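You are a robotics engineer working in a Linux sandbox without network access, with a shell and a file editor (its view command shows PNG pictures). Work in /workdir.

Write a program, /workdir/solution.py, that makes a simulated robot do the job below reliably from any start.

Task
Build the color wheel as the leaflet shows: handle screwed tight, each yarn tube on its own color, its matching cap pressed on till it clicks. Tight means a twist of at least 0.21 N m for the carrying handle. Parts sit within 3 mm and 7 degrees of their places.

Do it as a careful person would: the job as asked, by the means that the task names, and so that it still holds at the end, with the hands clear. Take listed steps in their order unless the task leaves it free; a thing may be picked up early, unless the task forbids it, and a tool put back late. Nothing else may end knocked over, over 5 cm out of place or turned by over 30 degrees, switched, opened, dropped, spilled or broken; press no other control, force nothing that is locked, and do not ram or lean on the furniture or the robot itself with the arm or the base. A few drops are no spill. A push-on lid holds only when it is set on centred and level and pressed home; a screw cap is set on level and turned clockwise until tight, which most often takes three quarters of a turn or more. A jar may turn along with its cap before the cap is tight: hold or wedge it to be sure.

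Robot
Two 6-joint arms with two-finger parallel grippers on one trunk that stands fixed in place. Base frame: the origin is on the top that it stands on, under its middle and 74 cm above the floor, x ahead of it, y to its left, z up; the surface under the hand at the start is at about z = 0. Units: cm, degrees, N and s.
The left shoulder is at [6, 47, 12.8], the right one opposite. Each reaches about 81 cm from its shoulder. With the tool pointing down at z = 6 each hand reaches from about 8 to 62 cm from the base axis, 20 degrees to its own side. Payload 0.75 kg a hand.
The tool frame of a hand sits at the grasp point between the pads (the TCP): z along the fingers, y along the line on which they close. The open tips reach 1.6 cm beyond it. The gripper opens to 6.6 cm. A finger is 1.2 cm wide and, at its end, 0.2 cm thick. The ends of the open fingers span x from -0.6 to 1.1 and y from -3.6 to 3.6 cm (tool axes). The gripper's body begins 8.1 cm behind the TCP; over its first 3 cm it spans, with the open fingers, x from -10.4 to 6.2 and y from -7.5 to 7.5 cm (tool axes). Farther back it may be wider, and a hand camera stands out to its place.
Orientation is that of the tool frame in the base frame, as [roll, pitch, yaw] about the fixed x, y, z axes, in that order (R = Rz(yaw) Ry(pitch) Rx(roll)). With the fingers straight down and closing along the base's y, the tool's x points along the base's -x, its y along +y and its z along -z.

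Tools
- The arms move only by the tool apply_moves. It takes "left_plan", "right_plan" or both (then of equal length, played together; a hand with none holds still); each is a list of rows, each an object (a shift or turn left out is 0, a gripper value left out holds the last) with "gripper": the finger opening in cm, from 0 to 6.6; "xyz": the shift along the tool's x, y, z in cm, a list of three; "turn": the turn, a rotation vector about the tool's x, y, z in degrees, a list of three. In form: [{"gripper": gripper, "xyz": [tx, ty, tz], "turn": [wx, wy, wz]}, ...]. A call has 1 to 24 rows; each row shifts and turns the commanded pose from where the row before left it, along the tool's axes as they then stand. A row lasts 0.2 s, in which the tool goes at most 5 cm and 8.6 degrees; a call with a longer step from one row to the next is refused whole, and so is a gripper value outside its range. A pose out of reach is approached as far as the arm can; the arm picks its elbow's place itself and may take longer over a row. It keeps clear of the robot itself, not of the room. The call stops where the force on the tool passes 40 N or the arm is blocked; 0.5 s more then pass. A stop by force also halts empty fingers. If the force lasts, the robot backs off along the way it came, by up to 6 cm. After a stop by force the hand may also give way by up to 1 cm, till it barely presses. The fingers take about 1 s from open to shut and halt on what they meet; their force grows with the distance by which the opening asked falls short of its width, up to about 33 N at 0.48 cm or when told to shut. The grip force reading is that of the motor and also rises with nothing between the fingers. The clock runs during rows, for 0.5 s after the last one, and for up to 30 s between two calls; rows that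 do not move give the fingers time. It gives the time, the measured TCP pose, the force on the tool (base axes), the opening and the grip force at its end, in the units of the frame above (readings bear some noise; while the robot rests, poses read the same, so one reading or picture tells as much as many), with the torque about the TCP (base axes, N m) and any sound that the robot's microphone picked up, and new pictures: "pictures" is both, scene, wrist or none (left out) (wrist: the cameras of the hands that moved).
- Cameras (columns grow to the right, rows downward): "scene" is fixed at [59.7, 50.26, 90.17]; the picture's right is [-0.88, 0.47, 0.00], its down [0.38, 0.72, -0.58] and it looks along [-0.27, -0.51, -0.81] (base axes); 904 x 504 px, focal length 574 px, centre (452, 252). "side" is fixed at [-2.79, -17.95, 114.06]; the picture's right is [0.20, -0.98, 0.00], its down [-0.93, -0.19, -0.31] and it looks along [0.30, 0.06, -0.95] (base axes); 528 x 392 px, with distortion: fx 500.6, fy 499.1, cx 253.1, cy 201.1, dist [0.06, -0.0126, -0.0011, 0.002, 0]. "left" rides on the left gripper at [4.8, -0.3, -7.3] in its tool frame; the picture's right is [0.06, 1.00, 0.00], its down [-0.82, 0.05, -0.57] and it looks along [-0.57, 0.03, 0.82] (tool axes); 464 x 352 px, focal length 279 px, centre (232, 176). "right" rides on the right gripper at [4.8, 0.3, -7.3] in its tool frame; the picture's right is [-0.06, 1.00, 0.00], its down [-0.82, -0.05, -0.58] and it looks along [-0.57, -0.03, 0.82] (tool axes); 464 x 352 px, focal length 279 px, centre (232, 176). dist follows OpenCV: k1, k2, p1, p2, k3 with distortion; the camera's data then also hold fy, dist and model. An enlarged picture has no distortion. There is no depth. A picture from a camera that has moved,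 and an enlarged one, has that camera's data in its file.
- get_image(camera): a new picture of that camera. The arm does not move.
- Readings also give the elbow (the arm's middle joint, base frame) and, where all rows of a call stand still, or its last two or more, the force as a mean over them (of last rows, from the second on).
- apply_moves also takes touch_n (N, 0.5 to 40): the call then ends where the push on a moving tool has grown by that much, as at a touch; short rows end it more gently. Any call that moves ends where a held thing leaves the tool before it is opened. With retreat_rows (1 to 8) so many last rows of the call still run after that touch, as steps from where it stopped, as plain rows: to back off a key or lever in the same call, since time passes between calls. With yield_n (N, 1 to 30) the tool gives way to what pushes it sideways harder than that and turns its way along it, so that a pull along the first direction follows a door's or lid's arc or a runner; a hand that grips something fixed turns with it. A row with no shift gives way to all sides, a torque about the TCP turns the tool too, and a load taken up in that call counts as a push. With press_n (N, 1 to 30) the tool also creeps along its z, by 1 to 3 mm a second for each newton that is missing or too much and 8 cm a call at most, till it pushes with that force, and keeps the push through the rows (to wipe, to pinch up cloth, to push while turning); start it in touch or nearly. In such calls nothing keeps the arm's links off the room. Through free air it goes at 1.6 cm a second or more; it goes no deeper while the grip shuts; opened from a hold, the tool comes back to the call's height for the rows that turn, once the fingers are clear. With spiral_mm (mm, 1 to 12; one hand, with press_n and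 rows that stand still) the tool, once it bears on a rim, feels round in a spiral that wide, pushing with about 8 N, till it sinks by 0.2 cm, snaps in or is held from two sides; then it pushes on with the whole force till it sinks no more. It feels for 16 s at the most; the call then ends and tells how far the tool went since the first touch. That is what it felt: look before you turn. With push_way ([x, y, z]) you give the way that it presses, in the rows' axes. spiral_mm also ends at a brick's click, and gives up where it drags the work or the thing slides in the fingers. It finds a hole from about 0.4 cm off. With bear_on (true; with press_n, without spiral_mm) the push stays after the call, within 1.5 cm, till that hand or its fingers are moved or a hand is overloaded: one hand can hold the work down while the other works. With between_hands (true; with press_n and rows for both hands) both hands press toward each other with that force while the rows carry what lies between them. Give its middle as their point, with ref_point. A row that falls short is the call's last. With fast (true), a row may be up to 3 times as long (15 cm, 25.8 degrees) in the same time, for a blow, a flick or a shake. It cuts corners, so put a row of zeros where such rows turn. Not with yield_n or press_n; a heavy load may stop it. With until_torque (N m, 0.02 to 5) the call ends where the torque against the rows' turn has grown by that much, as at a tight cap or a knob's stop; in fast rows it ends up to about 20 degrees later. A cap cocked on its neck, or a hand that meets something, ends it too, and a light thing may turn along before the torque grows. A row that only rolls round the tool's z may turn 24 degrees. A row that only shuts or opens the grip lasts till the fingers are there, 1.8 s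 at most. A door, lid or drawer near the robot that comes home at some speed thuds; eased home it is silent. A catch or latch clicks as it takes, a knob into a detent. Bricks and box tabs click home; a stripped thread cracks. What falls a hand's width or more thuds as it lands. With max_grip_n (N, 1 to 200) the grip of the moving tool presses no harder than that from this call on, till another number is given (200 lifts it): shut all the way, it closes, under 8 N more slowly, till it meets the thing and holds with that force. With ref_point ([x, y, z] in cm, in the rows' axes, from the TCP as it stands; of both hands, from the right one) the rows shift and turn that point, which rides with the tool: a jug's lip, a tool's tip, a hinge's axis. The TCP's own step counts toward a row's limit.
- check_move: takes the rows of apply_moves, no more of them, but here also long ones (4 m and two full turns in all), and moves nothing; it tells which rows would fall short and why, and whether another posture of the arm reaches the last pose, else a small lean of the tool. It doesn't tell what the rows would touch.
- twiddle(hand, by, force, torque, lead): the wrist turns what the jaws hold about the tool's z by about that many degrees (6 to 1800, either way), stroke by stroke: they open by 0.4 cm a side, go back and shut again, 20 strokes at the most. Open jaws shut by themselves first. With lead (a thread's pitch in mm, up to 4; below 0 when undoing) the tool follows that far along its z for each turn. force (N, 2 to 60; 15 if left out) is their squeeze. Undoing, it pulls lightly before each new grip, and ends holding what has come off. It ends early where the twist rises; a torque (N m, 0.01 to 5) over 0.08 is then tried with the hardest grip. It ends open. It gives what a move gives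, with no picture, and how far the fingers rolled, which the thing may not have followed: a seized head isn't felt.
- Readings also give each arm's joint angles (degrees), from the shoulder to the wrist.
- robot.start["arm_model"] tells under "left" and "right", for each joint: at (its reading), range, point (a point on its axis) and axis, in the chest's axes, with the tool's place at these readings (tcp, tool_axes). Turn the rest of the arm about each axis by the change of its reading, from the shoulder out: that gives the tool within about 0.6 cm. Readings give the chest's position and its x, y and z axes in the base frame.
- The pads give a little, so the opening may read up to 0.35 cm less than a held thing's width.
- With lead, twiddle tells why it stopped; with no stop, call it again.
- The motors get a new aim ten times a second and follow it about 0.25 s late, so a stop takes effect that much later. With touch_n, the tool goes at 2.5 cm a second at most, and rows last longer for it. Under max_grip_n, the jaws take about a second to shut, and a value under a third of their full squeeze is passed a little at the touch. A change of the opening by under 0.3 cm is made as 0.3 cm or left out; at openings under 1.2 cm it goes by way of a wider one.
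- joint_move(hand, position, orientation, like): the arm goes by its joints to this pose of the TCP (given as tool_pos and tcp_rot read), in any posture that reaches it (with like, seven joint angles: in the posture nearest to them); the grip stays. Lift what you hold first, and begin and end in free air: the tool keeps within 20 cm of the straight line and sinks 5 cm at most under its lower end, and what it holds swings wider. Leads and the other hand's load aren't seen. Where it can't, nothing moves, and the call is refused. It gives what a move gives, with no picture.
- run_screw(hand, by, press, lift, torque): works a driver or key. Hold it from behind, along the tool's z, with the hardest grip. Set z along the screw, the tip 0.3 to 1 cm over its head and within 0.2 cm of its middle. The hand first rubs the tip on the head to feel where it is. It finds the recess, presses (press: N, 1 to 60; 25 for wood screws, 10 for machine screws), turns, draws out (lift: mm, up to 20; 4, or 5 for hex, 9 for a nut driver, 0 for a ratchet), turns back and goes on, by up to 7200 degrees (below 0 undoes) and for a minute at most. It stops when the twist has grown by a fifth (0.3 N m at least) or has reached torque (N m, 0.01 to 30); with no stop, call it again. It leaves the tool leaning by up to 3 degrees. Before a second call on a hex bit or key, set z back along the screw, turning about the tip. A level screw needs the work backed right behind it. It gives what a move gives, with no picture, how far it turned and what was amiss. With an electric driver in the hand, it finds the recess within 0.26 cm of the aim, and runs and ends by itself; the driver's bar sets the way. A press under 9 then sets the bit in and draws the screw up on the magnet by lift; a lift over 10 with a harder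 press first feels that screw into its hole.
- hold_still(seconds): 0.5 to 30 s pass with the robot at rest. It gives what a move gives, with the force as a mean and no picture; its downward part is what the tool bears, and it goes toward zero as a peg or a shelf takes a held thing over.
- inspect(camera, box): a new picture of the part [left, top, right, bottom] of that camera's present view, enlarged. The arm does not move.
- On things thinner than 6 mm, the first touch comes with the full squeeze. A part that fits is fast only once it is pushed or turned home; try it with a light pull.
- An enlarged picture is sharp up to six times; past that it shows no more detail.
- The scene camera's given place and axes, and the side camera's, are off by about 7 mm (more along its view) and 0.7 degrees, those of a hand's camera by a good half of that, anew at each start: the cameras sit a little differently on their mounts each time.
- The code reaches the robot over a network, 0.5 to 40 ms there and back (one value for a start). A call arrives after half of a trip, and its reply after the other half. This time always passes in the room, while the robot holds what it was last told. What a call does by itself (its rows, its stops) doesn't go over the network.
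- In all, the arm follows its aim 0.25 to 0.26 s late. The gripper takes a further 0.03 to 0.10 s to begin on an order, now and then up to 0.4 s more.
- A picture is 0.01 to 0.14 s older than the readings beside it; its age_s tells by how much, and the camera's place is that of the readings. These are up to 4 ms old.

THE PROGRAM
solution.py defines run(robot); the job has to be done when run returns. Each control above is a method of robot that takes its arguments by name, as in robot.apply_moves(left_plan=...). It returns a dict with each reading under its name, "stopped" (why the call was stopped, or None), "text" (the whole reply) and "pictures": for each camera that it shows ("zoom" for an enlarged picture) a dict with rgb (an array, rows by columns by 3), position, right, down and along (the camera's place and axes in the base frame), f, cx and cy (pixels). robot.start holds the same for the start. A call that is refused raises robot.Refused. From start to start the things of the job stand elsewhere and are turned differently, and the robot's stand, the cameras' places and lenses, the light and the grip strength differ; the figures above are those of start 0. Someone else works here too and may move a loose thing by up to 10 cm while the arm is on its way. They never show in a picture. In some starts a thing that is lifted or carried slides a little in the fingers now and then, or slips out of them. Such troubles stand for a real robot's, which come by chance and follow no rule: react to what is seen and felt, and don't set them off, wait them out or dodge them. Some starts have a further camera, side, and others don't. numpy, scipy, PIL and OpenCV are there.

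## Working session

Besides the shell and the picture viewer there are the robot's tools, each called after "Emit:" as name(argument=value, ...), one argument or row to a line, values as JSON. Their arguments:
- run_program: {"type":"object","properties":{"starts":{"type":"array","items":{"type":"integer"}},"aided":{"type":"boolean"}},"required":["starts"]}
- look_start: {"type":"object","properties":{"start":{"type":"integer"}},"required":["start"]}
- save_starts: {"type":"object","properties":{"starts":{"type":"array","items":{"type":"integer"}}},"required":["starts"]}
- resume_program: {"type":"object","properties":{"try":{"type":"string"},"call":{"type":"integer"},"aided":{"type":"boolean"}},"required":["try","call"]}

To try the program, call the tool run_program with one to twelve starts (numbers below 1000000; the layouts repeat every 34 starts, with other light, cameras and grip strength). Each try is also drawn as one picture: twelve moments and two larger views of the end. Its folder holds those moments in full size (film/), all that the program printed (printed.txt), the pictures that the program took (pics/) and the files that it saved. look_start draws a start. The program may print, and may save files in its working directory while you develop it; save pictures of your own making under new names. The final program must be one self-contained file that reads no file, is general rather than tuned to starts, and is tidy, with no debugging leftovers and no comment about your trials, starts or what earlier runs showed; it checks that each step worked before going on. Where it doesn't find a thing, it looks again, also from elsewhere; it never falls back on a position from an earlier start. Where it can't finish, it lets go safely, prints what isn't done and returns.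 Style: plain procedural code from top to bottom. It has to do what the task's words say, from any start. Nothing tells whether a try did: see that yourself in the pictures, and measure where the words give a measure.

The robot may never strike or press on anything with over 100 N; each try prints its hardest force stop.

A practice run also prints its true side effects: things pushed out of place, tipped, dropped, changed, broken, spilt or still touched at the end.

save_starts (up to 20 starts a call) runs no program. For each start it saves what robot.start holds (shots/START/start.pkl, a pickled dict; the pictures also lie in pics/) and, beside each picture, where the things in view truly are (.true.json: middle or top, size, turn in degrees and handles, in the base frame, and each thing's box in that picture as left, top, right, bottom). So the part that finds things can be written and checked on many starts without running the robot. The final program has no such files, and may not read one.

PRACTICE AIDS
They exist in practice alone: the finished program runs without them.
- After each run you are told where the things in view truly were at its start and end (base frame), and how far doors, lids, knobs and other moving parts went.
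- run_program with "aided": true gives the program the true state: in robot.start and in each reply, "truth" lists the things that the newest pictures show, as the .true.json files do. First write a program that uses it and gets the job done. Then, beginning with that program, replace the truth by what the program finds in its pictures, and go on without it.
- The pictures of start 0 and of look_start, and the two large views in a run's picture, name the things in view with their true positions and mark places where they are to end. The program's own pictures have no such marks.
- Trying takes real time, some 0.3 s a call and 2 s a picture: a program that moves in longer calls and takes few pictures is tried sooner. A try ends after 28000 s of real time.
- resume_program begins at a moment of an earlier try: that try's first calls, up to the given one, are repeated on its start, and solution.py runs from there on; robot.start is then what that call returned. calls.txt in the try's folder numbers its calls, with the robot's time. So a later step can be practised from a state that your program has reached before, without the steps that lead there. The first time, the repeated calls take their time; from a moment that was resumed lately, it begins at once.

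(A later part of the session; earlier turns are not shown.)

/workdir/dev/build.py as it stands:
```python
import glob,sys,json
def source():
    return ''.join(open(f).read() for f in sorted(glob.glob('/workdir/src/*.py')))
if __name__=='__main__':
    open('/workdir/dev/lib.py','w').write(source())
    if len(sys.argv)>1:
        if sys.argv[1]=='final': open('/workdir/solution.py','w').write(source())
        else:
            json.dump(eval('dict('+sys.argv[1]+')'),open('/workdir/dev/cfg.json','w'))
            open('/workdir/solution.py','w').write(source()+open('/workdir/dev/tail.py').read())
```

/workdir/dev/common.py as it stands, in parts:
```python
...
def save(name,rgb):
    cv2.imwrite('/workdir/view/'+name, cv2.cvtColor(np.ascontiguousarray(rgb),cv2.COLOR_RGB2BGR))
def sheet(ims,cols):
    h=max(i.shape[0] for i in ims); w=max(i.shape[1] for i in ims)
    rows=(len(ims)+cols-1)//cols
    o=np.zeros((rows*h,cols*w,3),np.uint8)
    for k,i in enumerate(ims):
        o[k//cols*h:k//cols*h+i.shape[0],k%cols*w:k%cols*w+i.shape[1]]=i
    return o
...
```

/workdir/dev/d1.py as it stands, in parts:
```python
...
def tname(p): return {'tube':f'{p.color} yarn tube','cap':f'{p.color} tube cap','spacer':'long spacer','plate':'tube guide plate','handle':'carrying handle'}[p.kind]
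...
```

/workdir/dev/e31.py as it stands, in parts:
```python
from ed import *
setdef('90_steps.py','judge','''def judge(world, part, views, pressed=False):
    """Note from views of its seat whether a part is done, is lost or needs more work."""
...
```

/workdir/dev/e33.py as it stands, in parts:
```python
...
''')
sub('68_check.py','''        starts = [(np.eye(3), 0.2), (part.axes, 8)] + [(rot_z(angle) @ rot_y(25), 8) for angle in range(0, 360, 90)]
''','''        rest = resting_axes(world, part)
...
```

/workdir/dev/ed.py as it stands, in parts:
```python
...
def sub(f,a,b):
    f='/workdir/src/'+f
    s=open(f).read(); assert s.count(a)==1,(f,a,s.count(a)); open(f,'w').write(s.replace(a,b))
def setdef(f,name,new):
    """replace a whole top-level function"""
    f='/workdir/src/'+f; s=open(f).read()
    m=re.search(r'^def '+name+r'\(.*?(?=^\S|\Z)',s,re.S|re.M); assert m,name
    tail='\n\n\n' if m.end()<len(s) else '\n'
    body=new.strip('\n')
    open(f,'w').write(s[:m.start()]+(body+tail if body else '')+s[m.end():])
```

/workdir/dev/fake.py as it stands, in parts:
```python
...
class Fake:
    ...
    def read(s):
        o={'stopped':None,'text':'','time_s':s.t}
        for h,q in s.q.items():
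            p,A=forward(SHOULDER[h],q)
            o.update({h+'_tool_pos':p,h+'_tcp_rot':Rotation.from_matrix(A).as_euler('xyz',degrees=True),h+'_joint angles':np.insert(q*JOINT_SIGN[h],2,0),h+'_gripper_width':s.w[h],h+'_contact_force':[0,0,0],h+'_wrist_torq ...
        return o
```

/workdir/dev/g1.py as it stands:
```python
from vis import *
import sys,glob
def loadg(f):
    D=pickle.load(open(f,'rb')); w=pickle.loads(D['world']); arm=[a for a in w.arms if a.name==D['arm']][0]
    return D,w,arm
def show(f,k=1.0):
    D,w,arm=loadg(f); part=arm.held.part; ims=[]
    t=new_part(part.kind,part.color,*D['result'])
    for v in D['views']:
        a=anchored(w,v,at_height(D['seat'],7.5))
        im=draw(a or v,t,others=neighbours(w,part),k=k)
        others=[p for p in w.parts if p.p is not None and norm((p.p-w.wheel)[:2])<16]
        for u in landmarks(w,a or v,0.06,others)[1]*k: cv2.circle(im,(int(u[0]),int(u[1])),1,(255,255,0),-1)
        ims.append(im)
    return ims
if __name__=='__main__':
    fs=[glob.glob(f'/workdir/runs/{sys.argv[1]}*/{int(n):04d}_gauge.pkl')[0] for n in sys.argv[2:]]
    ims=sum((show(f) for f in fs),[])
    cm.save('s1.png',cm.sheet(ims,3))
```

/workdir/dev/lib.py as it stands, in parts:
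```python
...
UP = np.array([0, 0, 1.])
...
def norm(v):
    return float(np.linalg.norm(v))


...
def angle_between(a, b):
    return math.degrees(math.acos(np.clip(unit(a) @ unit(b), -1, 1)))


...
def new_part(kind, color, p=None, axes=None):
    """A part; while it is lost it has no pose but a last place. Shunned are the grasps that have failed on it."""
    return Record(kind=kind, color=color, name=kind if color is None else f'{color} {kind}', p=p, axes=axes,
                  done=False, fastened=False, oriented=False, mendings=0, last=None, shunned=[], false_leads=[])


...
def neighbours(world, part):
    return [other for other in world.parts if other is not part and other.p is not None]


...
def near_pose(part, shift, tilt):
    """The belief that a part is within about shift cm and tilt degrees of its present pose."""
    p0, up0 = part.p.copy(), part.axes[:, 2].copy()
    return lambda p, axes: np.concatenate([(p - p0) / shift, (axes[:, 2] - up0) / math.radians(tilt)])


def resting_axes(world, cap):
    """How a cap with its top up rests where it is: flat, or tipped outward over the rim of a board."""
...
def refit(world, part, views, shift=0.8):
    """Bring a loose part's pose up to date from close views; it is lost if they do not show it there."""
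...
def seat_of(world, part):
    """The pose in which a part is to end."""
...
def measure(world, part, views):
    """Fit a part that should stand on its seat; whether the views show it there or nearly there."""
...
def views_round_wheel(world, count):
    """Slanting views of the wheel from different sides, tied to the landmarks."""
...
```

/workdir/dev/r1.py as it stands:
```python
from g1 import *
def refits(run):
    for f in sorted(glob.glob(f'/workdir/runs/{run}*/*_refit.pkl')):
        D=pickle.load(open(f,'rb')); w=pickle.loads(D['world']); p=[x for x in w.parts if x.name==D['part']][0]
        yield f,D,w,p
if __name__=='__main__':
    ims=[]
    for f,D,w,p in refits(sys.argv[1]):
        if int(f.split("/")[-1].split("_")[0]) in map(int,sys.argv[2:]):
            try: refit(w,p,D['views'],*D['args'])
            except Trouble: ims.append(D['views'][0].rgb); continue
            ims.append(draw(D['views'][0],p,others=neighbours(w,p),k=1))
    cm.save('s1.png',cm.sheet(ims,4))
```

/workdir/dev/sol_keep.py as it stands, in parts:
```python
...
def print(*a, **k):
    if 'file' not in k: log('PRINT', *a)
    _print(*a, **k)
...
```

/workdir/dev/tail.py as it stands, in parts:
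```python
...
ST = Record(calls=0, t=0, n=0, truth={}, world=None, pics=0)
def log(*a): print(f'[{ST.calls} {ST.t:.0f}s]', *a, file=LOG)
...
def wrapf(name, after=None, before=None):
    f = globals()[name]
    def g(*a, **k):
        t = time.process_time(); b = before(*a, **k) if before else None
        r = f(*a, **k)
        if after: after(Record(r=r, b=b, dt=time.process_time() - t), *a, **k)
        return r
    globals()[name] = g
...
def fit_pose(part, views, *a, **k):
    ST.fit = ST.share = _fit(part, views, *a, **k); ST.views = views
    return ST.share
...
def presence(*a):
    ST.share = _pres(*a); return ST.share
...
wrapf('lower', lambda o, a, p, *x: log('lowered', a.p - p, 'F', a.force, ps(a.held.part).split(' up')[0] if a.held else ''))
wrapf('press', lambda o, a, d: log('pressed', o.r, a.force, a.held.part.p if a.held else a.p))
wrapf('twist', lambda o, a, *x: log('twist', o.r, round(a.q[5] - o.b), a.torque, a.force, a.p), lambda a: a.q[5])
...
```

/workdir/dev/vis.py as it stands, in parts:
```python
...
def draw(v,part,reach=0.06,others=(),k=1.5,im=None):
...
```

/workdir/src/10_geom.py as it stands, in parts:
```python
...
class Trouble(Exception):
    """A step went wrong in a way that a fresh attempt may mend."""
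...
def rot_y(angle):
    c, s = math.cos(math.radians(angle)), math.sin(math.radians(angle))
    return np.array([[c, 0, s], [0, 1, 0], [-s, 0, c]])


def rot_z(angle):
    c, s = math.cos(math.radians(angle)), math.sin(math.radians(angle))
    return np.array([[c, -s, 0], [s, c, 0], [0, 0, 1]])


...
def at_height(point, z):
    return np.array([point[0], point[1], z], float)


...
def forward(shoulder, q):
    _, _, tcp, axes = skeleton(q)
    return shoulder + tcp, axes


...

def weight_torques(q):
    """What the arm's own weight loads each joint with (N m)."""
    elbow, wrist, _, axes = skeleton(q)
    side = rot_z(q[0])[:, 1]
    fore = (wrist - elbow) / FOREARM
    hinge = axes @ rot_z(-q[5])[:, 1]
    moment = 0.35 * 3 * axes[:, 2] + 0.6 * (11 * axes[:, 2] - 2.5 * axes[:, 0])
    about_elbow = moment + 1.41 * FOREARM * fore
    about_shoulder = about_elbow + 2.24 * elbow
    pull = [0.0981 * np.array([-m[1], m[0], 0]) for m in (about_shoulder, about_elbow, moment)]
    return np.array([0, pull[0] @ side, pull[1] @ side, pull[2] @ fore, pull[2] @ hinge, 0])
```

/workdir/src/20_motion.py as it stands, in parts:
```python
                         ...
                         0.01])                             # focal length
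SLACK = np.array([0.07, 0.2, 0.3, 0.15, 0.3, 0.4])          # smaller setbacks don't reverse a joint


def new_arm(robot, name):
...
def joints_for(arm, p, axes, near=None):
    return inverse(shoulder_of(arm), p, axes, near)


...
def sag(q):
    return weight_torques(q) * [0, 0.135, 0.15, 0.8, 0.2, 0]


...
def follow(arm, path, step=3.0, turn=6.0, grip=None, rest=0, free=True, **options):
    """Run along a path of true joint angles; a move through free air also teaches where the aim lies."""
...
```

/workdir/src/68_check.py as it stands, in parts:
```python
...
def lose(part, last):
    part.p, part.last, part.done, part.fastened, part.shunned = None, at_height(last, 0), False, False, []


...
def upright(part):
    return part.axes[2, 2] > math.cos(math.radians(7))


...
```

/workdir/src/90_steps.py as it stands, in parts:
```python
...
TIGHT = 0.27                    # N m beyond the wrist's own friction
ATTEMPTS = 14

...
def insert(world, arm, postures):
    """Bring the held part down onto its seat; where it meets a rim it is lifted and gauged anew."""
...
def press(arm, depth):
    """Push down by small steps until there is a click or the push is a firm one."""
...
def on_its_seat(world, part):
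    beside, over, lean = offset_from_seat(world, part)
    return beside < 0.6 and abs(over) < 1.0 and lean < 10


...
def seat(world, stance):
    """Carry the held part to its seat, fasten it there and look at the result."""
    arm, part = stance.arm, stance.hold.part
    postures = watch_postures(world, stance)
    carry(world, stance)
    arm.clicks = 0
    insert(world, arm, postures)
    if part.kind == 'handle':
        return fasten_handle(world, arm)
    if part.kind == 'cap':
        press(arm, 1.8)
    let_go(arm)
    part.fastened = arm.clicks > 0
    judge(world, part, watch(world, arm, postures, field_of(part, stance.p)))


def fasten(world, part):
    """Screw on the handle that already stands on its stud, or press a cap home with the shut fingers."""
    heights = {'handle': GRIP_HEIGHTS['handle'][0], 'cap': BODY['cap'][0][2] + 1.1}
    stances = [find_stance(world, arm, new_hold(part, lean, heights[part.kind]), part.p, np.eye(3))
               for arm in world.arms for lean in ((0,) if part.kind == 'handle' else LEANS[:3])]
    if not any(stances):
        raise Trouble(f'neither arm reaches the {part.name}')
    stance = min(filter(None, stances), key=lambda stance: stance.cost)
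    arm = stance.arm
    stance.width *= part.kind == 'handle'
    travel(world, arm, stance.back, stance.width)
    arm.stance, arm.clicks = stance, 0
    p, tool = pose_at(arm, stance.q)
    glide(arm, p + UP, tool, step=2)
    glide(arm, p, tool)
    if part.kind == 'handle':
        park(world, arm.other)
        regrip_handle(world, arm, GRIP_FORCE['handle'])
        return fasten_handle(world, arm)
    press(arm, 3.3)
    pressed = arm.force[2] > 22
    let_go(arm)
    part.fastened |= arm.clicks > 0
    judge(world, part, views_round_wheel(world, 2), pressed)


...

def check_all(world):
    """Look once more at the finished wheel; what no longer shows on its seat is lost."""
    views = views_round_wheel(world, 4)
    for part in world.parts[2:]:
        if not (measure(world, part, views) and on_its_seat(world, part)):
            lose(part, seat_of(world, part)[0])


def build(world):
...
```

View /workdir/view/s1.png

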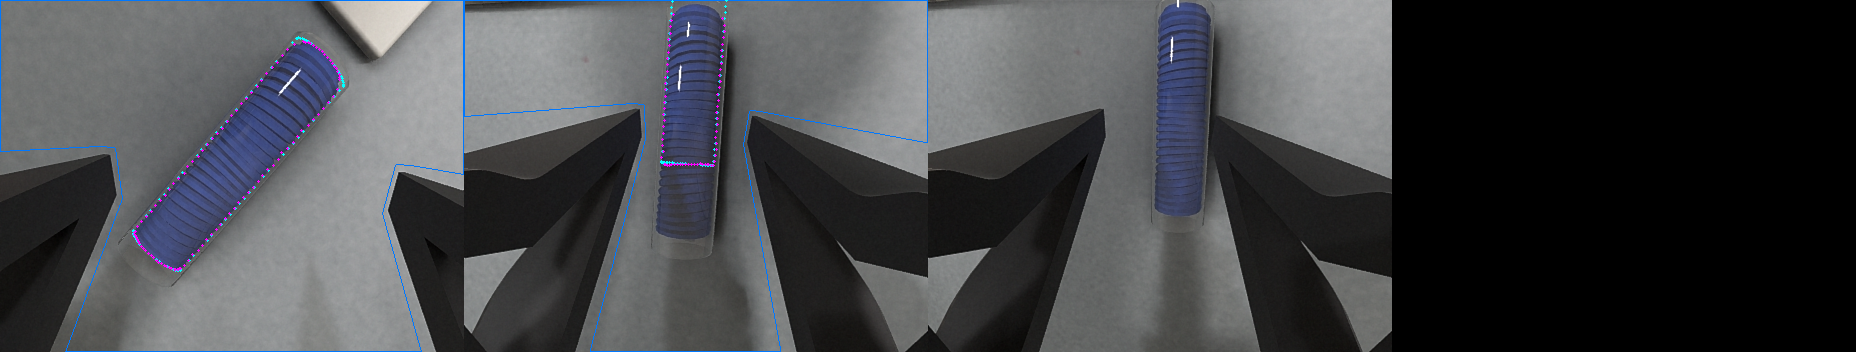

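```bash
cd /workdir/dev; cat r3.py; cat t48.py; cat d1.py | head -20; ls -d ../runs/0{28,29,30,31,32}*/ | tr '\n' ' '; ls ../runs/*/*_refit.pkl | wc -l
```

```text
from r1 import *
ims=[]
for f,D,w,p in refits(sys.argv[1]):
    if int(f.split("/")[-1].split("_")[0]) in map(int,sys.argv[2:]):
        p0=p.p
        try: refit(w,p,D['views'],*D['args'])
        except Trouble: p.p=p0
        v=D['views'][0]; c=project(v,p.p); h=int(BODY[p.kind][0][2]*0.6*v.f/norm(v.place-p.p)+2.0*v.f/norm(v.place-p.p)); k=170/h
        a=draw(v,p,others=neighbours(w,p),k=k); b=cv2.resize(v.rgb,None,fx=k,fy=k,interpolation=cv2.INTER_CUBIC)
        cc=(c*k)
        ims+= [cv2.getRectSubPix(x,(340,340),tuple(map(float,cc))) for x in (a,)]
cm.save('s1.png',cm.sheet(ims,4))
from r1 import *
from d1 import tname
def over(w,p):
    B=min((f for f in w.fixtures if f.kind=='board'),key=lambda f:norm(f.p-p)); l=(p-B.p)@B.axes
    o=np.abs(l[:2])-[13.5,13.9]; return o.max(),o.min()
R=[]
for run in ('026','028','029','032'):
  for f,D,w,p in refits(run):
    if p.kind!='cap' or D['args'] or '029_start1/07' in f and int(f[-14:-10])>745: continue
    t=D['truth'].get(tname(p)); o0=over(w,p.p)
    try: refit(w,p,D['views'])
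    except Trouble: continue
    o=over(w,p.p)
    if -1<o[0]<2.6 or t['tilt']>3 or not upright(p): R.append((o[0],o0[0],o[1],t['tilt'],angle_between(p.axes[:,2],UP),p.p[2],f[14:-10]))
for r in sorted(R): print('over %.2f first %.2f other %.1f true %d est %.0f z %.2f %s'%r)
from fake import *
import time,sys
def tname(p): return {'tube':f'{p.color} yarn tube','cap':f'{p.color} tube cap','spacer':'long spacer','plate':'tube guide plate','handle':'carrying handle'}[p.kind]
def world_of(s,run='021'):
    D=survey_data(s,run); w=new_world(Fake(s%34)); w.wheel=D['wheel']
    for a,e in zip(w.arms,D['err']): a.error=e; update_pose(a)
    V=[fresh(v) for v in D['views']+D['cal']]
    for a in w.arms: a.balance=white_balance([v for v in D['cal'] if v.hand==a.name])
    for v in V: v.balance=w.arms[v.hand=='right'].balance
    return w,V
if __name__=='__main__':
  for s in SS:
    w,V=world_of(s,sys.argv[1]); T=cm.truth(s%34); t=time.time()
    find_fixtures(w,V)
    if 0: print(s,[(f.kind,f.p[:2].round(1).tolist(),round(heading(f.axes[:,0]),1)) for f in w.fixtures[3:] if f.kind not in('wheel','racks')],round(time.time()-t,1))
    t=time.time(); out=[]
    detect(w,w.parts,V); ok=True
    for p in w.parts:
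        tr=T.get(tname(p))
        if tr is None: continue
../runs/028_start0/ ../runs/028_start2/ ../runs/028_start4/ ../runs/028_start9/ ../runs/029_start0/ ../runs/029_start1/ ../runs/029_start16/ ../runs/029_start3/ ../runs/030_start1/ ../runs/031_start1/ ../runs/032_start108/ ../runs/032_start109/ ../runs/032_start112/ ../runs/032_start115/ ../runs/032_start122/ ../runs/032_start130/ 758
```

```bash
cd /workdir/dev; cat > rr.py <<'E'
from r1 import *
from d1 import tname
tot=0
for run in sorted(glob.glob('/workdir/runs/'+sys.argv[1])):
    run=run[14:]; R=[]
    for f,D,w,p in refits(run+'/'):
        t=D['truth'].get(tname(p))
        if t is None: continue
        p.false_leads=[]; p.mendings=0; e0=p.p-t['centre']
        try: refit(w,p,D['views'],*D['args'])
        except Trouble: R.append((f[-14:-10],p.name,None,e0,0,D['views'][0].hand)); continue
        tilt=angle_between(p.axes[:,2],UP); tt=t['tilt']
        R.append((f[-14:-10],p.name,p.p-t['centre'],e0,min(abs(tilt-tt),abs(180-tilt-tt)),D['views'][0].hand))
    if not R: continue
    m=np.median([r[2] for r in R if r[2] is not None],0); o=[]
    for n,name,e,e0,dt,h in R:
        if e is None: o.append(f'{n} {name} LOST e0={norm(e0-m):.1f}')
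        elif norm(e-m)>0.75 or dt>8: o.append(f'{n} {name} e{(e-m).round(1)} e0={norm(e0-m):.1f} dt{dt:.0f}')
    print(run,len(R),*o,sep=' | ',flush=True)
E
sed -i 's#/workdir/runs/{run}\*/\*_refit#/workdir/runs/{run}*/*_refit#' r1.py
python - <<'E'
s=open('/workdir/dev/r1.py').read()
s=s.replace("glob.glob(f'/workdir/runs/{run}*/*_refit.pkl')","glob.glob(f'/workdir/runs/{run}*_refit.pkl' if run.endswith('/') else f'/workdir/runs/{run}*/*_refit.pkl')")
open('/workdir/dev/r1.py','w').write(s)
E
(python rr.py '032*' > /tmp/a.txt 2>&1 &) ; python rr.py '02[689]*' > /tmp/b.txt 2>&1; sleep 3; cat /tmp/a.txt /tmp/b.txt
```

```text
032_start108 | 40 | 0738 green cap e[-0.   0.2 -0.2] e0=0.2 dt24
032_start109 | 57 | 0105 plate LOST e0=103.9 | 0169 handle LOST e0=3.7 | 0328 orange tube e[-0.4  0.3  0.7] e0=0.6 dt1 | 0503 blue tube e[-1.4 -0.2  0.9] e0=0.4 dt2 | 0505 blue tube LOST e0=1.7 | 0836 purple cap LOST e0=6.4
032_start112 | 46 | 0433 blue tube e[-0.  -0.3  0.2] e0=0.5 dt9
032_start115 | 17 | 0302 orange tube e[-0.7 -0.   0.4] e0=0.6 dt2
032_start122 | 59 | 0316 yellow tube e[-0.  -0.4  0.7] e0=0.6 dt6 | 0793 blue cap e[-0.   0.   0.1] e0=0.2 dt16 | 0795 blue cap e[-0.   0.  -0.1] e0=0.1 dt16 | 0797 blue cap e[ 0.  -0.  -0.1] e0=0.1 dt16
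032_start130 | 60 | 0144 plate LOST e0=113.0
026_start4 | 15 | /019 handle LOST e0=6.1 | /020 handle LOST e0=5.0 | /021 handle LOST e0=48.4 | /022 handle LOST e0=53.9 | /023 handle LOST e0=58.4 | /024 handle LOST e0=32.1
026_start8 | 46 | /011 handle LOST e0=28.6 | /012 handle e[-1.  -0.3  0.1] e0=1.0 dt1 | /013 handle e[-1.  -0.4  0.3] e0=1.0 dt0 | /014 handle e[-1.  -0.4  0.2] e0=1.1 dt2 | /015 handle e[-0.9 -0.4 -0. ] e0=1.0 dt1 | /037 purple tube LOST e0=4.5 | /051 red cap e[-0.1  0.   0.1] e0=0.6 dt17
028_start0 | 9
028_start2 | 61 | 0440 blue tube e[-0.3  0.1  0.7] e0=0.5 dt0 | 0442 blue tube e[-0.3  0.1  0.7] e0=0.8 dt3 | 0444 blue tube e[-0.4  0.1  0.7] e0=0.8 dt5 | 0461 blue tube e[ 0.  -0.7  0.7] e0=0.8 dt3 | 0477 blue tube e[-0.  -0.3  0.7] e0=0.8 dt0 | 0612 red cap e[-0.2  0.1  0.1] e0=0.4 dt25 | 0796 purple cap LOST e0=0.4
028_start4 | 41
028_start9 | 42 | 0085 spacer e[-0.1 -0.5  0.9] e0=0.3 dt4 | 0087 spacer e[-0.1 -0.4  0.8] e0=1.0 dt6 | 0575 orange cap e[-0.   0.   0.2] e0=0.3 dt23 | 0577 orange cap e[ 0.   0.1 -0.1] e0=0.2 dt23
029_start0 | 50 | 0257 red tube e[-0.2  0.4  0.7] e0=0.6 dt0
029_start1 | 59 | 0059 handle e[0.5 0.1 0.7] e0=0.7 dt0 | 0061 handle e[0.6 0.1 0.7] e0=0.9 dt3 | 0063 handle e[0.5 0.1 0.8] e0=0.9 dt3 | 0078 spacer e[0.7 0.2 0.5] e0=0.9 dt0 | 0080 spacer e[0.7 0.2 0.4] e0=0.8 dt0 | 0769 green cap e[-0.   0.  -0.1] e0=0.1 dt9
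029_start16 | 46
029_start3 | 57
```

```bash
cd /workdir/dev; python t48.py
```

```text
over -0.98 first -0.88 other -9.4 true 0 est 0 z 1.44 032_start130/0798
over -0.97 first -0.89 other -6.2 true 0 est 0 z 1.46 029_start3/0876
over -0.95 first -0.85 other -11.3 true 0 est 0 z 1.53 029_start3/0739
over -0.89 first -0.92 other -3.0 true 0 est 0 z 1.46 032_start130/0666
over -0.86 first -0.50 other -9.8 true 0 est 0 z 1.35 026_start8/066
over -0.85 first -0.80 other -5.7 true 0 est 0 z 1.36 028_start4/0515
over -0.82 first -0.74 other -1.1 true 0 est 0 z 1.32 032_start130/0940
over -0.80 first -0.81 other -2.4 true 0 est 0 z 1.44 028_start4/0701
over -0.73 first -0.79 other -7.8 true 0 est 0 z 1.39 032_start130/0903
over -0.71 first -0.71 other -8.9 true 0 est 0 z 1.38 029_start0/0638
over -0.67 first -0.70 other -2.6 true 0 est 0 z 1.43 032_start108/0624
over -0.61 first -0.62 other -7.5 true 0 est 0 z 1.43 028_start9/0866
over -0.60 first -0.44 other -10.5 true 0 est 0 z 1.45 029_start16/0759
over -0.54 first -0.42 other -4.5 true 0 est 0 z 1.31 028_start9/0534
over -0.46 first -0.39 other -4.7 true 0 est 0 z 1.57 032_start122/0650
over -0.40 first -0.44 other -11.5 true 0 est 0 z 1.37 029_start16/0611
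over -0.39 first -0.48 other -9.8 true 0 est 0 z 1.43 029_start0/0603
over -0.30 first -0.19 other -8.3 true 0 est 0 z 1.40 029_start3/0642
over -0.27 first -0.28 other -0.3 true 23 est 0 z 1.33 028_start9/0575
over -0.26 first -0.17 other -8.9 true 0 est 0 z 1.41 028_start4/0559
over -0.23 first -0.13 other -8.0 true 0 est 0 z 1.39 028_start4/0652
over -0.19 first -0.04 other -0.6 true 24 est 29 z 1.35 032_start108/0736
over -0.19 first -0.21 other -4.8 true 0 est 0 z 1.30 029_start1/0614
over -0.14 first -0.23 other -8.0 true 0 est 0 z 1.35 028_start4/0654
over 0.07 first 0.17 other -0.8 true 23 est 24 z 1.12 029_start16/0830
over 0.09 first 0.14 other -7.5 true 0 est 0 z 1.49 029_start3/0678
over 0.32 first 0.30 other 0.1 true 19 est 24 z 1.06 028_start9/0765
over 0.55 first 0.57 other -4.5 true 29 est 28 z 1.17 028_start2/0751
over 0.55 first 0.58 other -4.5 true 29 est 29 z 1.14 028_start2/0749
over 0.56 first 0.71 other -11.4 true 30 est 30 z 1.31 032_start122/0684
over 0.57 first 0.76 other -6.7 true 28 est 28 z 1.34 032_start112/0784
over 0.58 first 0.78 other -2.7 true 25 est 26 z 1.21 029_start0/0774
over 0.59 first 0.56 other -6.7 true 28 est 28 z 1.30 032_start112/0782
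over 0.63 first 0.80 other -1.6 true 26 est 26 z 1.16 028_start4/0618
over 0.63 first 0.57 other -6.8 true 28 est 25 z 1.20 032_start112/0786
over 0.64 first 0.74 other -1.6 true 26 est 26 z 1.19 028_start4/0610
over 0.65 first 0.79 other -1.6 true 26 est 26 z 1.17 028_start4/0614
over 0.66 first 0.63 other -0.4 true 19 est 19 z 1.36 032_start109/0715
over 0.67 first 0.55 other -11.4 true 30 est 29 z 1.18 032_start122/0686
over 0.68 first 0.73 other -6.8 true 28 est 28 z 1.30 032_start112/0780
over 0.71 first 0.80 other -1.6 true 26 est 26 z 1.12 028_start4/0606
over 0.76 first 0.53 other -1.6 true 26 est 26 z 1.16 028_start4/0608
over 0.76 first 0.82 other -3.9 true 28 est 27 z 1.11 029_start16/0564
over 0.77 first 0.77 other -3.9 true 28 est 26 z 1.11 029_start16/0566
over 0.79 first 0.73 other -1.6 true 26 est 26 z 1.13 028_start4/0612
over 0.80 first 0.74 other -1.6 true 26 est 25 z 1.09 028_start4/0616
over 0.81 first 0.72 other -9.6 true 25 est 26 z 1.29 032_start108/0700
over 0.83 first 0.95 other -1.7 true 21 est 24 z 0.97 028_start2/0928
over 0.85 first 0.78 other -1.7 true 21 est 25 z 0.98 028_start2/0926
over 0.87 first 0.96 other -11.0 true 21 est 25 z 1.13 032_start122/0614
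over 0.90 first 0.81 other -1.7 true 21 est 24 z 1.09 028_start2/0930
over 0.98 first 1.11 other -2.0 true 22 est 23 z 1.02 029_start1/0742
over 0.99 first 1.02 other -1.9 true 22 est 24 z 1.02 029_start1/0802
over 1.02 first 1.05 other -1.7 true 21 est 25 z 1.27 028_start2/0924
over 1.02 first 1.12 other -13.2 true 21 est 22 z 0.99 032_start130/0866
over 1.04 first 1.13 other -2.0 true 22 est 22 z 0.92 029_start1/0811
over 1.05 first 1.10 other -13.2 true 21 est 22 z 1.02 032_start130/0862
over 1.05 first 1.10 other -13.2 true 21 est 22 z 1.03 032_start130/0858
over 1.08 first 1.12 other -13.2 true 21 est 19 z 1.07 032_start130/0854
over 1.09 first 0.99 other -2.0 true 22 est 23 z 1.11 029_start1/0809
over 1.09 first 1.22 other -1.9 true 22 est 22 z 0.99 029_start1/0735
over 1.10 first 1.25 other -13.2 true 21 est 21 z 1.00 032_start130/0856
over 1.13 first 1.06 other -13.2 true 21 est 26 z 0.90 032_start130/0860
over 1.14 first 1.05 other -13.2 true 21 est 25 z 0.93 032_start130/0864
over 1.14 first 1.11 other -7.3 true 20 est 21 z 1.25 032_start109/0667
over 1.20 first 1.19 other 0.0 true 17 est 17 z 0.99 026_start8/050
over 1.23 first 1.25 other 0.9 true 16 est 0 z 1.00 032_start122/0795
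over 1.25 first 1.20 other 0.9 true 16 est 0 z 1.14 032_start122/0793
over 1.28 first 1.11 other 0.0 true 17 est 0 z 1.16 026_start8/051
```

```bash
cd /workdir/dev; cat > /tmp/e.py <<'E'
import sys; sys.path.insert(0,'/workdir/dev')
from ed import *
sub('20_motion.py',"""# smaller setbacks don't reverse a joint
""","""# smaller setbacks don't reverse a joint
SOFTNESS = np.array([0, 0.135, 0.15, 0.8, 0.2, 0])          # degrees that a joint gives for each N m
""")
sub('20_motion.py',"return weight_torques(q) * [0, 0.135, 0.15, 0.8, 0.2, 0]","return weight_torques(q) * SOFTNESS")
sub('10_geom.py','''def weight_torques(q):''','''def push_torques(q):
    """What each joint has to exert (N m) for the TCP to push straight down with 1 N."""
    height = forward(0, q)[0][2]
    return np.array([height - forward(0, q + turn)[0][2] for turn in np.eye(6)]) / math.radians(1) / 100


def weight_torques(q):''')
setdef('90_steps.py','press','''def press(arm):
    """Push straight down, harder step by step, until there is a click; whether the push became a firm one."""
    p, axes = arm.p, arm.axes
    for force in range(6, 37, 5):
        q = joints_for(arm, at_height(p, arm.p[2]), axes, arm.q)
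        if arm.clicks or arm.force[2] > 26 or arm.p[2] < p[2] - 2 or q is None:
            break
        follow(arm, [q + force * push_torques(q) * SOFTNESS], step=12, rest=1, free=False)
    return arm.force[2] > 22
''')
sub('90_steps.py',"press(arm, 1.8)","press(arm)")
sub('90_steps.py',"""    press(arm, 3.3)
    pressed = arm.force[2] > 22
""","""    pressed = press(arm)
""")
sub('90_steps.py',"ATTEMPTS = 14","ATTEMPTS = 18")
setdef('90_steps.py','check_all','''def check_all(world):
    """Look once more at the finished wheel; what no longer shows on its seat is lost."""
    views = views_round_wheel(world, 4)
    for part in world.parts[:1:-1]:
        capped = any(other.done and other.kind == 'cap' and other.color == part.color for other in neighbours(world, part))
        if not capped and not (measure(world, part, views) and on_its_seat(world, part)):
            lose(part, seat_of(world, part)[0])
''')
setdef('68_check.py','refit','''def likely_axes(world, part, fresh):
    """Axes to start a part's fit from, the likeliest first, each with the tilt that it may be off by."""
    if part.kind == 'cap' and fresh and not (part.oriented and part.axes[2, 2] < 0.6):
        rest = resting_axes(world, part)
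        tipped = [rot_z(angle) @ rot_y(25) for angle in range(0, 360, 90)] + [part.axes] * (not upright(part))
        return [(rest, 0.2 if rest[2, 2] == 1 else 3), (np.eye(3), 0.2)] + [(axes, 8) for axes in tipped]
    return [(np.eye(3), 0.2) if part.kind != 'plate' and upright(part) else (part.axes, 3)]


def refit(world, part, views, shift=0.8):
    """Bring a loose part's pose up to date from close views; it is lost if they do not show it there."""
    others, fits = neighbours(world, part), []
    reaches = [reach for reach in (1.4, 0.8, 0.4, 0.2, 0.1, 0.06) if reach < 2 * shift]
    for rank, (axes, tilt) in enumerate(likely_axes(world, part, shift > 0.5)):
        for skipped in (0, 2) if rank == 0 and shift > 0.5 else (0,):
            trial = new_part(part.kind, part.color, part.p, axes)
            belief = near_pose(trial, [shift, shift, 0.35 if part.kind == 'cap' else 0.25], tilt)
            fits.append((fit_pose(trial, views, others, reaches[skipped:], belief) + 0.25 * (rank == 0), trial))
    best = max(fits, key=lambda fit: fit[0])[1]
    if presence(best, views, others) < 0.55 or norm(best.p - part.p) > 3 * shift:
        part.false_leads.append(part.p)
        lose(part, part.p)
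        raise Trouble(f'the {part.name} is not where it was')
    part.p, part.axes = best.p, best.axes
''')
sub('../dev/tail.py',"wrapf('press', lambda o, a, d: log('pressed', o.r, a.force, a.held.part.p if a.held else a.p))","wrapf('press', lambda o, a: log('pressed', o.r, a.force, 'moved', a.p - o.b[0], 'calls', ST.calls - o.b[1]), lambda a: (a.p, ST.calls))")
E
cat ed.py; python /tmp/e.py; python build.py; (python rr.py '032*' > /tmp/a.txt 2>&1 &) ; python rr.py '02[89]*' > /tmp/b.txt 2>&1; sleep 3; cat /tmp/a.txt /tmp/b.txt
```

```text
import re
def sub(f,a,b):
    f='/workdir/src/'+f
    s=open(f).read(); assert s.count(a)==1,(f,a,s.count(a)); open(f,'w').write(s.replace(a,b))
def setdef(f,name,new):
    """replace a whole top-level function"""
    f='/workdir/src/'+f; s=open(f).read()
    m=re.search(r'^def '+name+r'\(.*?(?=^\S|\Z)',s,re.S|re.M); assert m,name
    tail='\n\n\n' if m.end()<len(s) else '\n'
    body=new.strip('\n')
    open(f,'w').write(s[:m.start()]+(body+tail if body else '')+s[m.end():])
032_start108 | 40 | 0738 green cap e[-0.   0.2 -0.2] e0=0.2 dt24
032_start109 | 57 | 0105 plate LOST e0=103.9 | 0169 handle LOST e0=3.7 | 0328 orange tube e[-0.4  0.3  0.7] e0=0.6 dt1 | 0503 blue tube e[-1.4 -0.1  0.9] e0=0.4 dt2 | 0505 blue tube LOST e0=1.6 | 0836 purple cap LOST e0=6.4
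032_start112 | 46 | 0433 blue tube e[-0.  -0.3  0.2] e0=0.5 dt9
032_start115 | 17 | 0302 orange tube e[-0.7 -0.   0.4] e0=0.6 dt3
032_start122 | 59 | 0316 yellow tube e[-0.  -0.4  0.7] e0=0.6 dt6 | 0793 blue cap e[-0.   0.   0.1] e0=0.2 dt16 | 0795 blue cap e[-0.   0.  -0.1] e0=0.1 dt16 | 0797 blue cap e[ 0.  -0.  -0.1] e0=0.1 dt16
032_start130 | 60 | 0144 plate LOST e0=113.0
028_start0 | 9
028_start2 | 61 | 0440 blue tube e[-0.3  0.1  0.7] e0=0.5 dt0 | 0442 blue tube e[-0.4  0.1  0.7] e0=0.8 dt1 | 0444 blue tube e[-0.4  0.1  0.7] e0=0.8 dt5 | 0461 blue tube e[ 0.  -0.5  0.6] e0=0.8 dt1 | 0477 blue tube e[-0.  -0.3  0.7] e0=0.8 dt0 | 0612 red cap e[-0.2  0.1  0.2] e0=0.4 dt25
028_start4 | 41
028_start9 | 42 | 0087 spacer e[-0.1 -0.4  0.8] e0=1.0 dt6 | 0575 orange cap e[-0.   0.   0.2] e0=0.3 dt23 | 0577 orange cap e[ 0.   0.1 -0.1] e0=0.2 dt23
029_start0 | 50 | 0257 red tube e[-0.2  0.4  0.7] e0=0.6 dt0
029_start1 | 59 | 0059 handle e[0.5 0.1 0.7] e0=0.7 dt0 | 0061 handle e[0.6 0.1 0.7] e0=0.9 dt3 | 0063 handle e[0.5 0.1 0.8] e0=0.9 dt3 | 0078 spacer e[0.7 0.2 0.5] e0=0.9 dt0 | 0080 spacer e[0.7 0.2 0.4] e0=0.8 dt0 | 0769 green cap e[-0.   0.  -0.1] e0=0.1 dt9
029_start16 | 46
029_start3 | 57
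```

```bash
cd /workdir/dev; cat > t50.py <<'E'
from r1 import *
ims=[]
for f,D,w,p in refits('032_start109/'):
    if '0503' in f:
        v=D['views'][0]; ims.append(draw(v,p,others=neighbours(w,p),k=1.5))
        for reaches in ((1.4,.8,.4,.2,.1,.06),(.4,.2,.1,.06),(.2,.1,.06)):
            t=new_part(p.kind,p.color,p.p,p.axes)
            print(fit_pose(t,[v],neighbours(w,p),reaches,near_pose(t,[.8,.8,.25],3)),t.p, presence(t,[v],[]))
            ims.append(draw(v,t,others=neighbours(w,p),k=1.5))
cm.save('s1.png',cm.sheet(ims,2))
E
python t50.py
```

```text
0.8354430379746836 [50.79 32.79  2.06] 0.7682926829268293
0.7471264367816092 [51.8  32.8   2.09] 0.7555555555555555
0.16483516483516483 [52.04 33.2   1.45] 0.18085106382978725
```

View /workdir/view/s1.png

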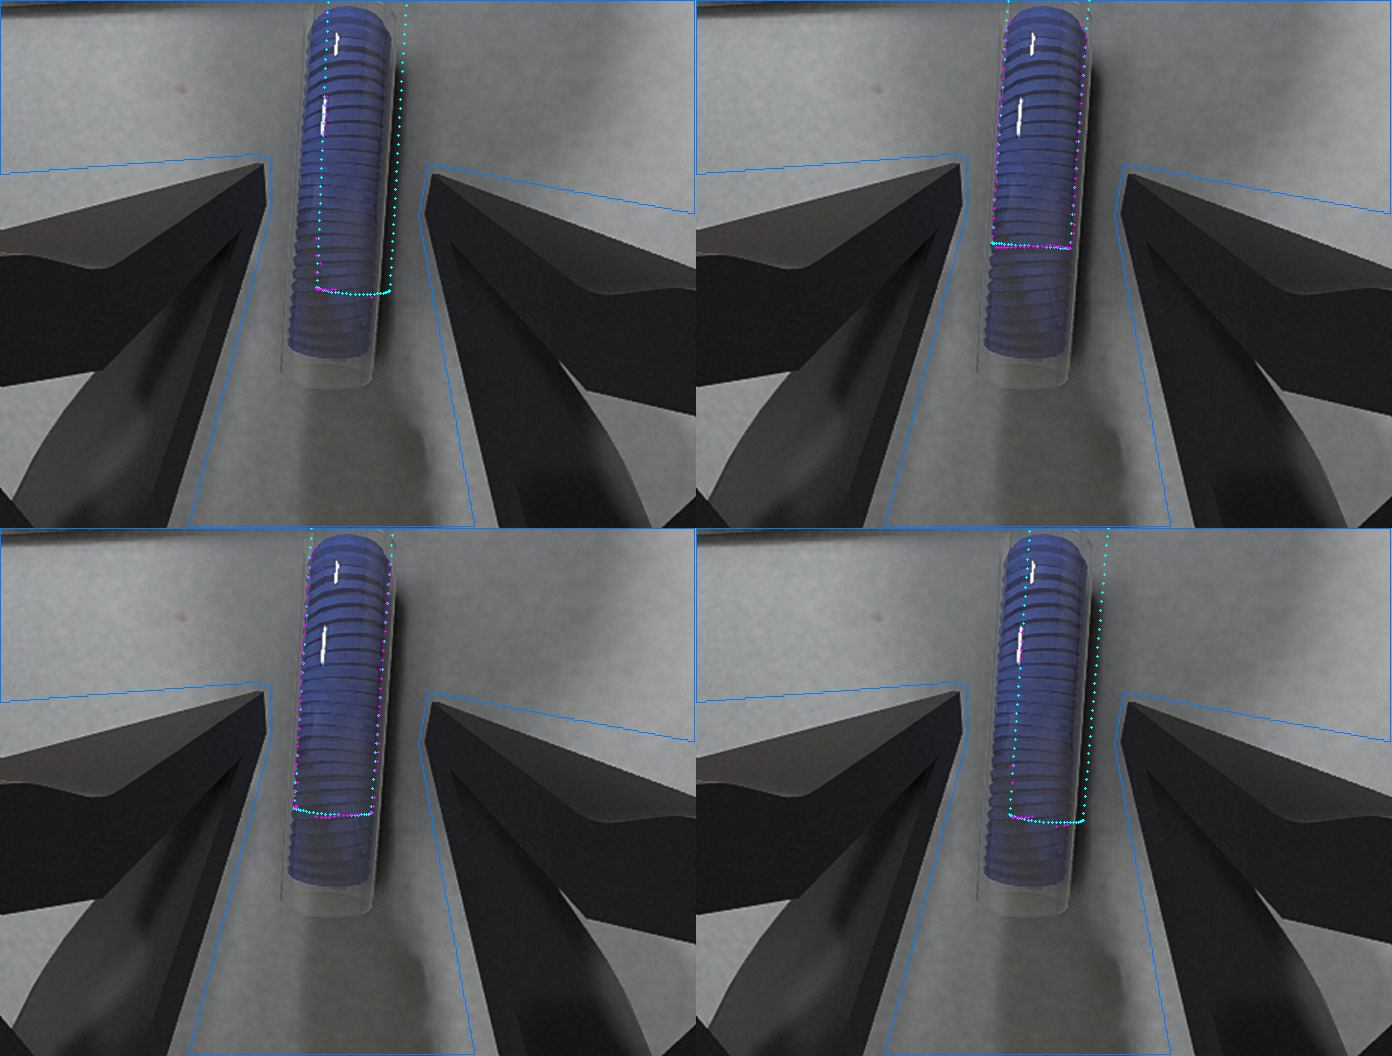

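```bash
cd /workdir/dev; cat > /tmp/e.py <<'E'
import sys; sys.path.insert(0,'/workdir/dev')
from ed import *
setdef('68_check.py','likely_axes','''def likely_poses(world, part, fresh):
    """Poses to start a part's fit from, the likeliest first, each with the tilt that it may be off by."""
    if part.kind == 'cap' and fresh and not (part.oriented and part.axes[2, 2] < 0.6):
        rest = resting_axes(world, part)
        tipped = [rot_z(angle) @ rot_y(25) for angle in range(0, 360, 90)] + [part.axes] * (not upright(part))
        return [(part.p, rest, 0.2 if rest[2, 2] == 1 else 3), (part.p, np.eye(3), 0.2)] + [(part.p, axes, 8) for axes in tipped]
    if part.kind != 'plate' and upright(part):
        return [(part.p, np.eye(3), 0.2)]
    return [(part.p + along * part.axes[:, 2], part.axes, 3) for along in ((0, -1.5, 1.5) if fresh and part.kind == 'tube' else (0,))]
''')
setdef('68_check.py','refit','''def refit(world, part, views, shift=0.8):
    """Bring a loose part's pose up to date from close views; it is lost if they do not show it there."""
    others, trials, shares = neighbours(world, part), [], []
    reaches = [reach for reach in (1.4, 0.8, 0.4, 0.2, 0.1, 0.06) if reach < 2 * shift]
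    for p, axes, tilt in likely_poses(world, part, shift > 0.5):
        trials.append(new_part(part.kind, part.color, p, axes))
        belief = near_pose(trials[-1], [shift, shift, 0.35 if part.kind == 'cap' else 0.25], tilt)
        shares.append(fit_pose(trials[-1], views, others, reaches, belief))
    shares[0] += 0.25 if part.kind == 'cap' else 0.04
    best = trials[np.argmax(shares)]
    if presence(best, views, others) < 0.55 or norm(best.p - part.p) > 3 * shift:
        part.false_leads.append(part.p)
        lose(part, part.p)
        raise Trouble(f'the {part.name} is not where it was')
    part.p, part.axes = best.p, best.axes
''')
E
python /tmp/e.py; python build.py; (python rr.py '032*' > /tmp/a.txt 2>&1 &) ; python rr.py '02[89]*' > /tmp/b.txt 2>&1; sleep 3; cat /tmp/a.txt /tmp/b.txt | tr '|' '\n' | grep -E "tube|start"
```

```text
032_start108 
032_start109 
 0328 orange tube e[-0.4  0.3  0.7] e0=0.6 dt1 
 0503 blue tube e[-1.4 -0.2  0.9] e0=0.4 dt2 
 0505 blue tube LOST e0=1.7 
032_start112 
 0433 blue tube e[-0.  -0.3  0.2] e0=0.5 dt9
032_start115 
 0302 orange tube e[-0.7 -0.   0.4] e0=0.6 dt2
032_start122 
 0316 yellow tube e[-0.  -0.4  0.7] e0=0.6 dt6 
032_start130 
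028_start0 
028_start2 
 0440 blue tube e[-0.3  0.1  0.7] e0=0.5 dt0 
 0442 blue tube e[-0.3  0.1  0.7] e0=0.8 dt3 
 0444 blue tube e[-0.4  0.1  0.7] e0=0.8 dt5 
 0461 blue tube e[ 0.  -0.7  0.7] e0=0.8 dt3 
 0477 blue tube e[-0.  -0.3  0.7] e0=0.8 dt0 
 0523 green tube e[ 0.  -1.4  0.4] e0=0.2 dt1 
028_start4 
028_start9 
029_start0 
 0257 red tube e[-0.2  0.4  0.7] e0=0.6 dt0
029_start1 
029_start16 
029_start3 
```

```bash
cd /workdir/dev; cat > /tmp/e.py <<'E'
import sys; sys.path.insert(0,'/workdir/dev')
from ed import *
setdef('68_check.py','likely_poses','''def likely_axes(world, part, fresh):
    """Axes to start a part's fit from, the likeliest first, each with the tilt that it may be off by."""
    if part.kind == 'cap' and fresh and not (part.oriented and part.axes[2, 2] < 0.6):
        rest = resting_axes(world, part)
        tipped = [rot_z(angle) @ rot_y(25) for angle in range(0, 360, 90)] + [part.axes] * (part.axes[2, 2] < 0.8)
        return [(rest, 0.2 if rest[2, 2] == 1 else 3), (np.eye(3), 0.2)] + [(axes, 8) for axes in tipped]
    return [(np.eye(3), 0.2) if part.kind != 'plate' and upright(part) else (part.axes, 3)]
''')
setdef('68_check.py','refit','''def refit(world, part, views, shift=0.8):
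    """Bring a loose part's pose up to date from close views; it is lost if they do not show it there."""
    others, trials, shares = neighbours(world, part), [], []
    reaches = [reach for reach in (1.4, 0.8, 0.4, 0.2, 0.1, 0.06) if reach < 2 * shift]
    for axes, tilt in likely_axes(world, part, shift > 0.5):
        trials.append(new_part(part.kind, part.color, part.p, axes))
        belief = near_pose(trials[-1], [shift, shift, 0.35 if part.kind == 'cap' else 0.25], tilt)
        shares.append(fit_pose(trials[-1], views, others, reaches, belief))
    best = trials[0 if shares[0] > max(shares) - 0.25 else np.argmax(shares)]
    if presence(best, views, others) < 0.55 or norm(best.p - part.p) > 3 * shift:
        part.false_leads.append(part.p)
        lose(part, part.p)
        raise Trouble(f'the {part.name} is not where it was')
    part.p, part.axes = best.p, best.axes
''')
E
python /tmp/e.py; python build.py "dump=1"; python - <<'E'
from lib import *
for q in ([61,20,98,0,62,46],[-76,47,47,16,74,-55]):
    q=np.array(q,float); d=20*push_torques(q)*SOFTNESS; print(push_torques(q).round(3), d.round(2), (forward(0,q+d)[0]-forward(0,q)[0]).round(2))
E
timeout 200 python syn.py 0 4
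```

```text
[ 0.     0.423  0.262 -0.001 -0.002  0.   ] [ 0.    1.14  0.79 -0.02 -0.01  0.  ] [-0.3  -0.56 -1.19]
[ 0.     0.601  0.339 -0.054  0.038  0.   ] [ 0.    1.62  1.02 -0.87  0.15  0.  ] [-0.42  0.53 -2.38]
[14, 18, 17, 13] 85.94709467887878
```

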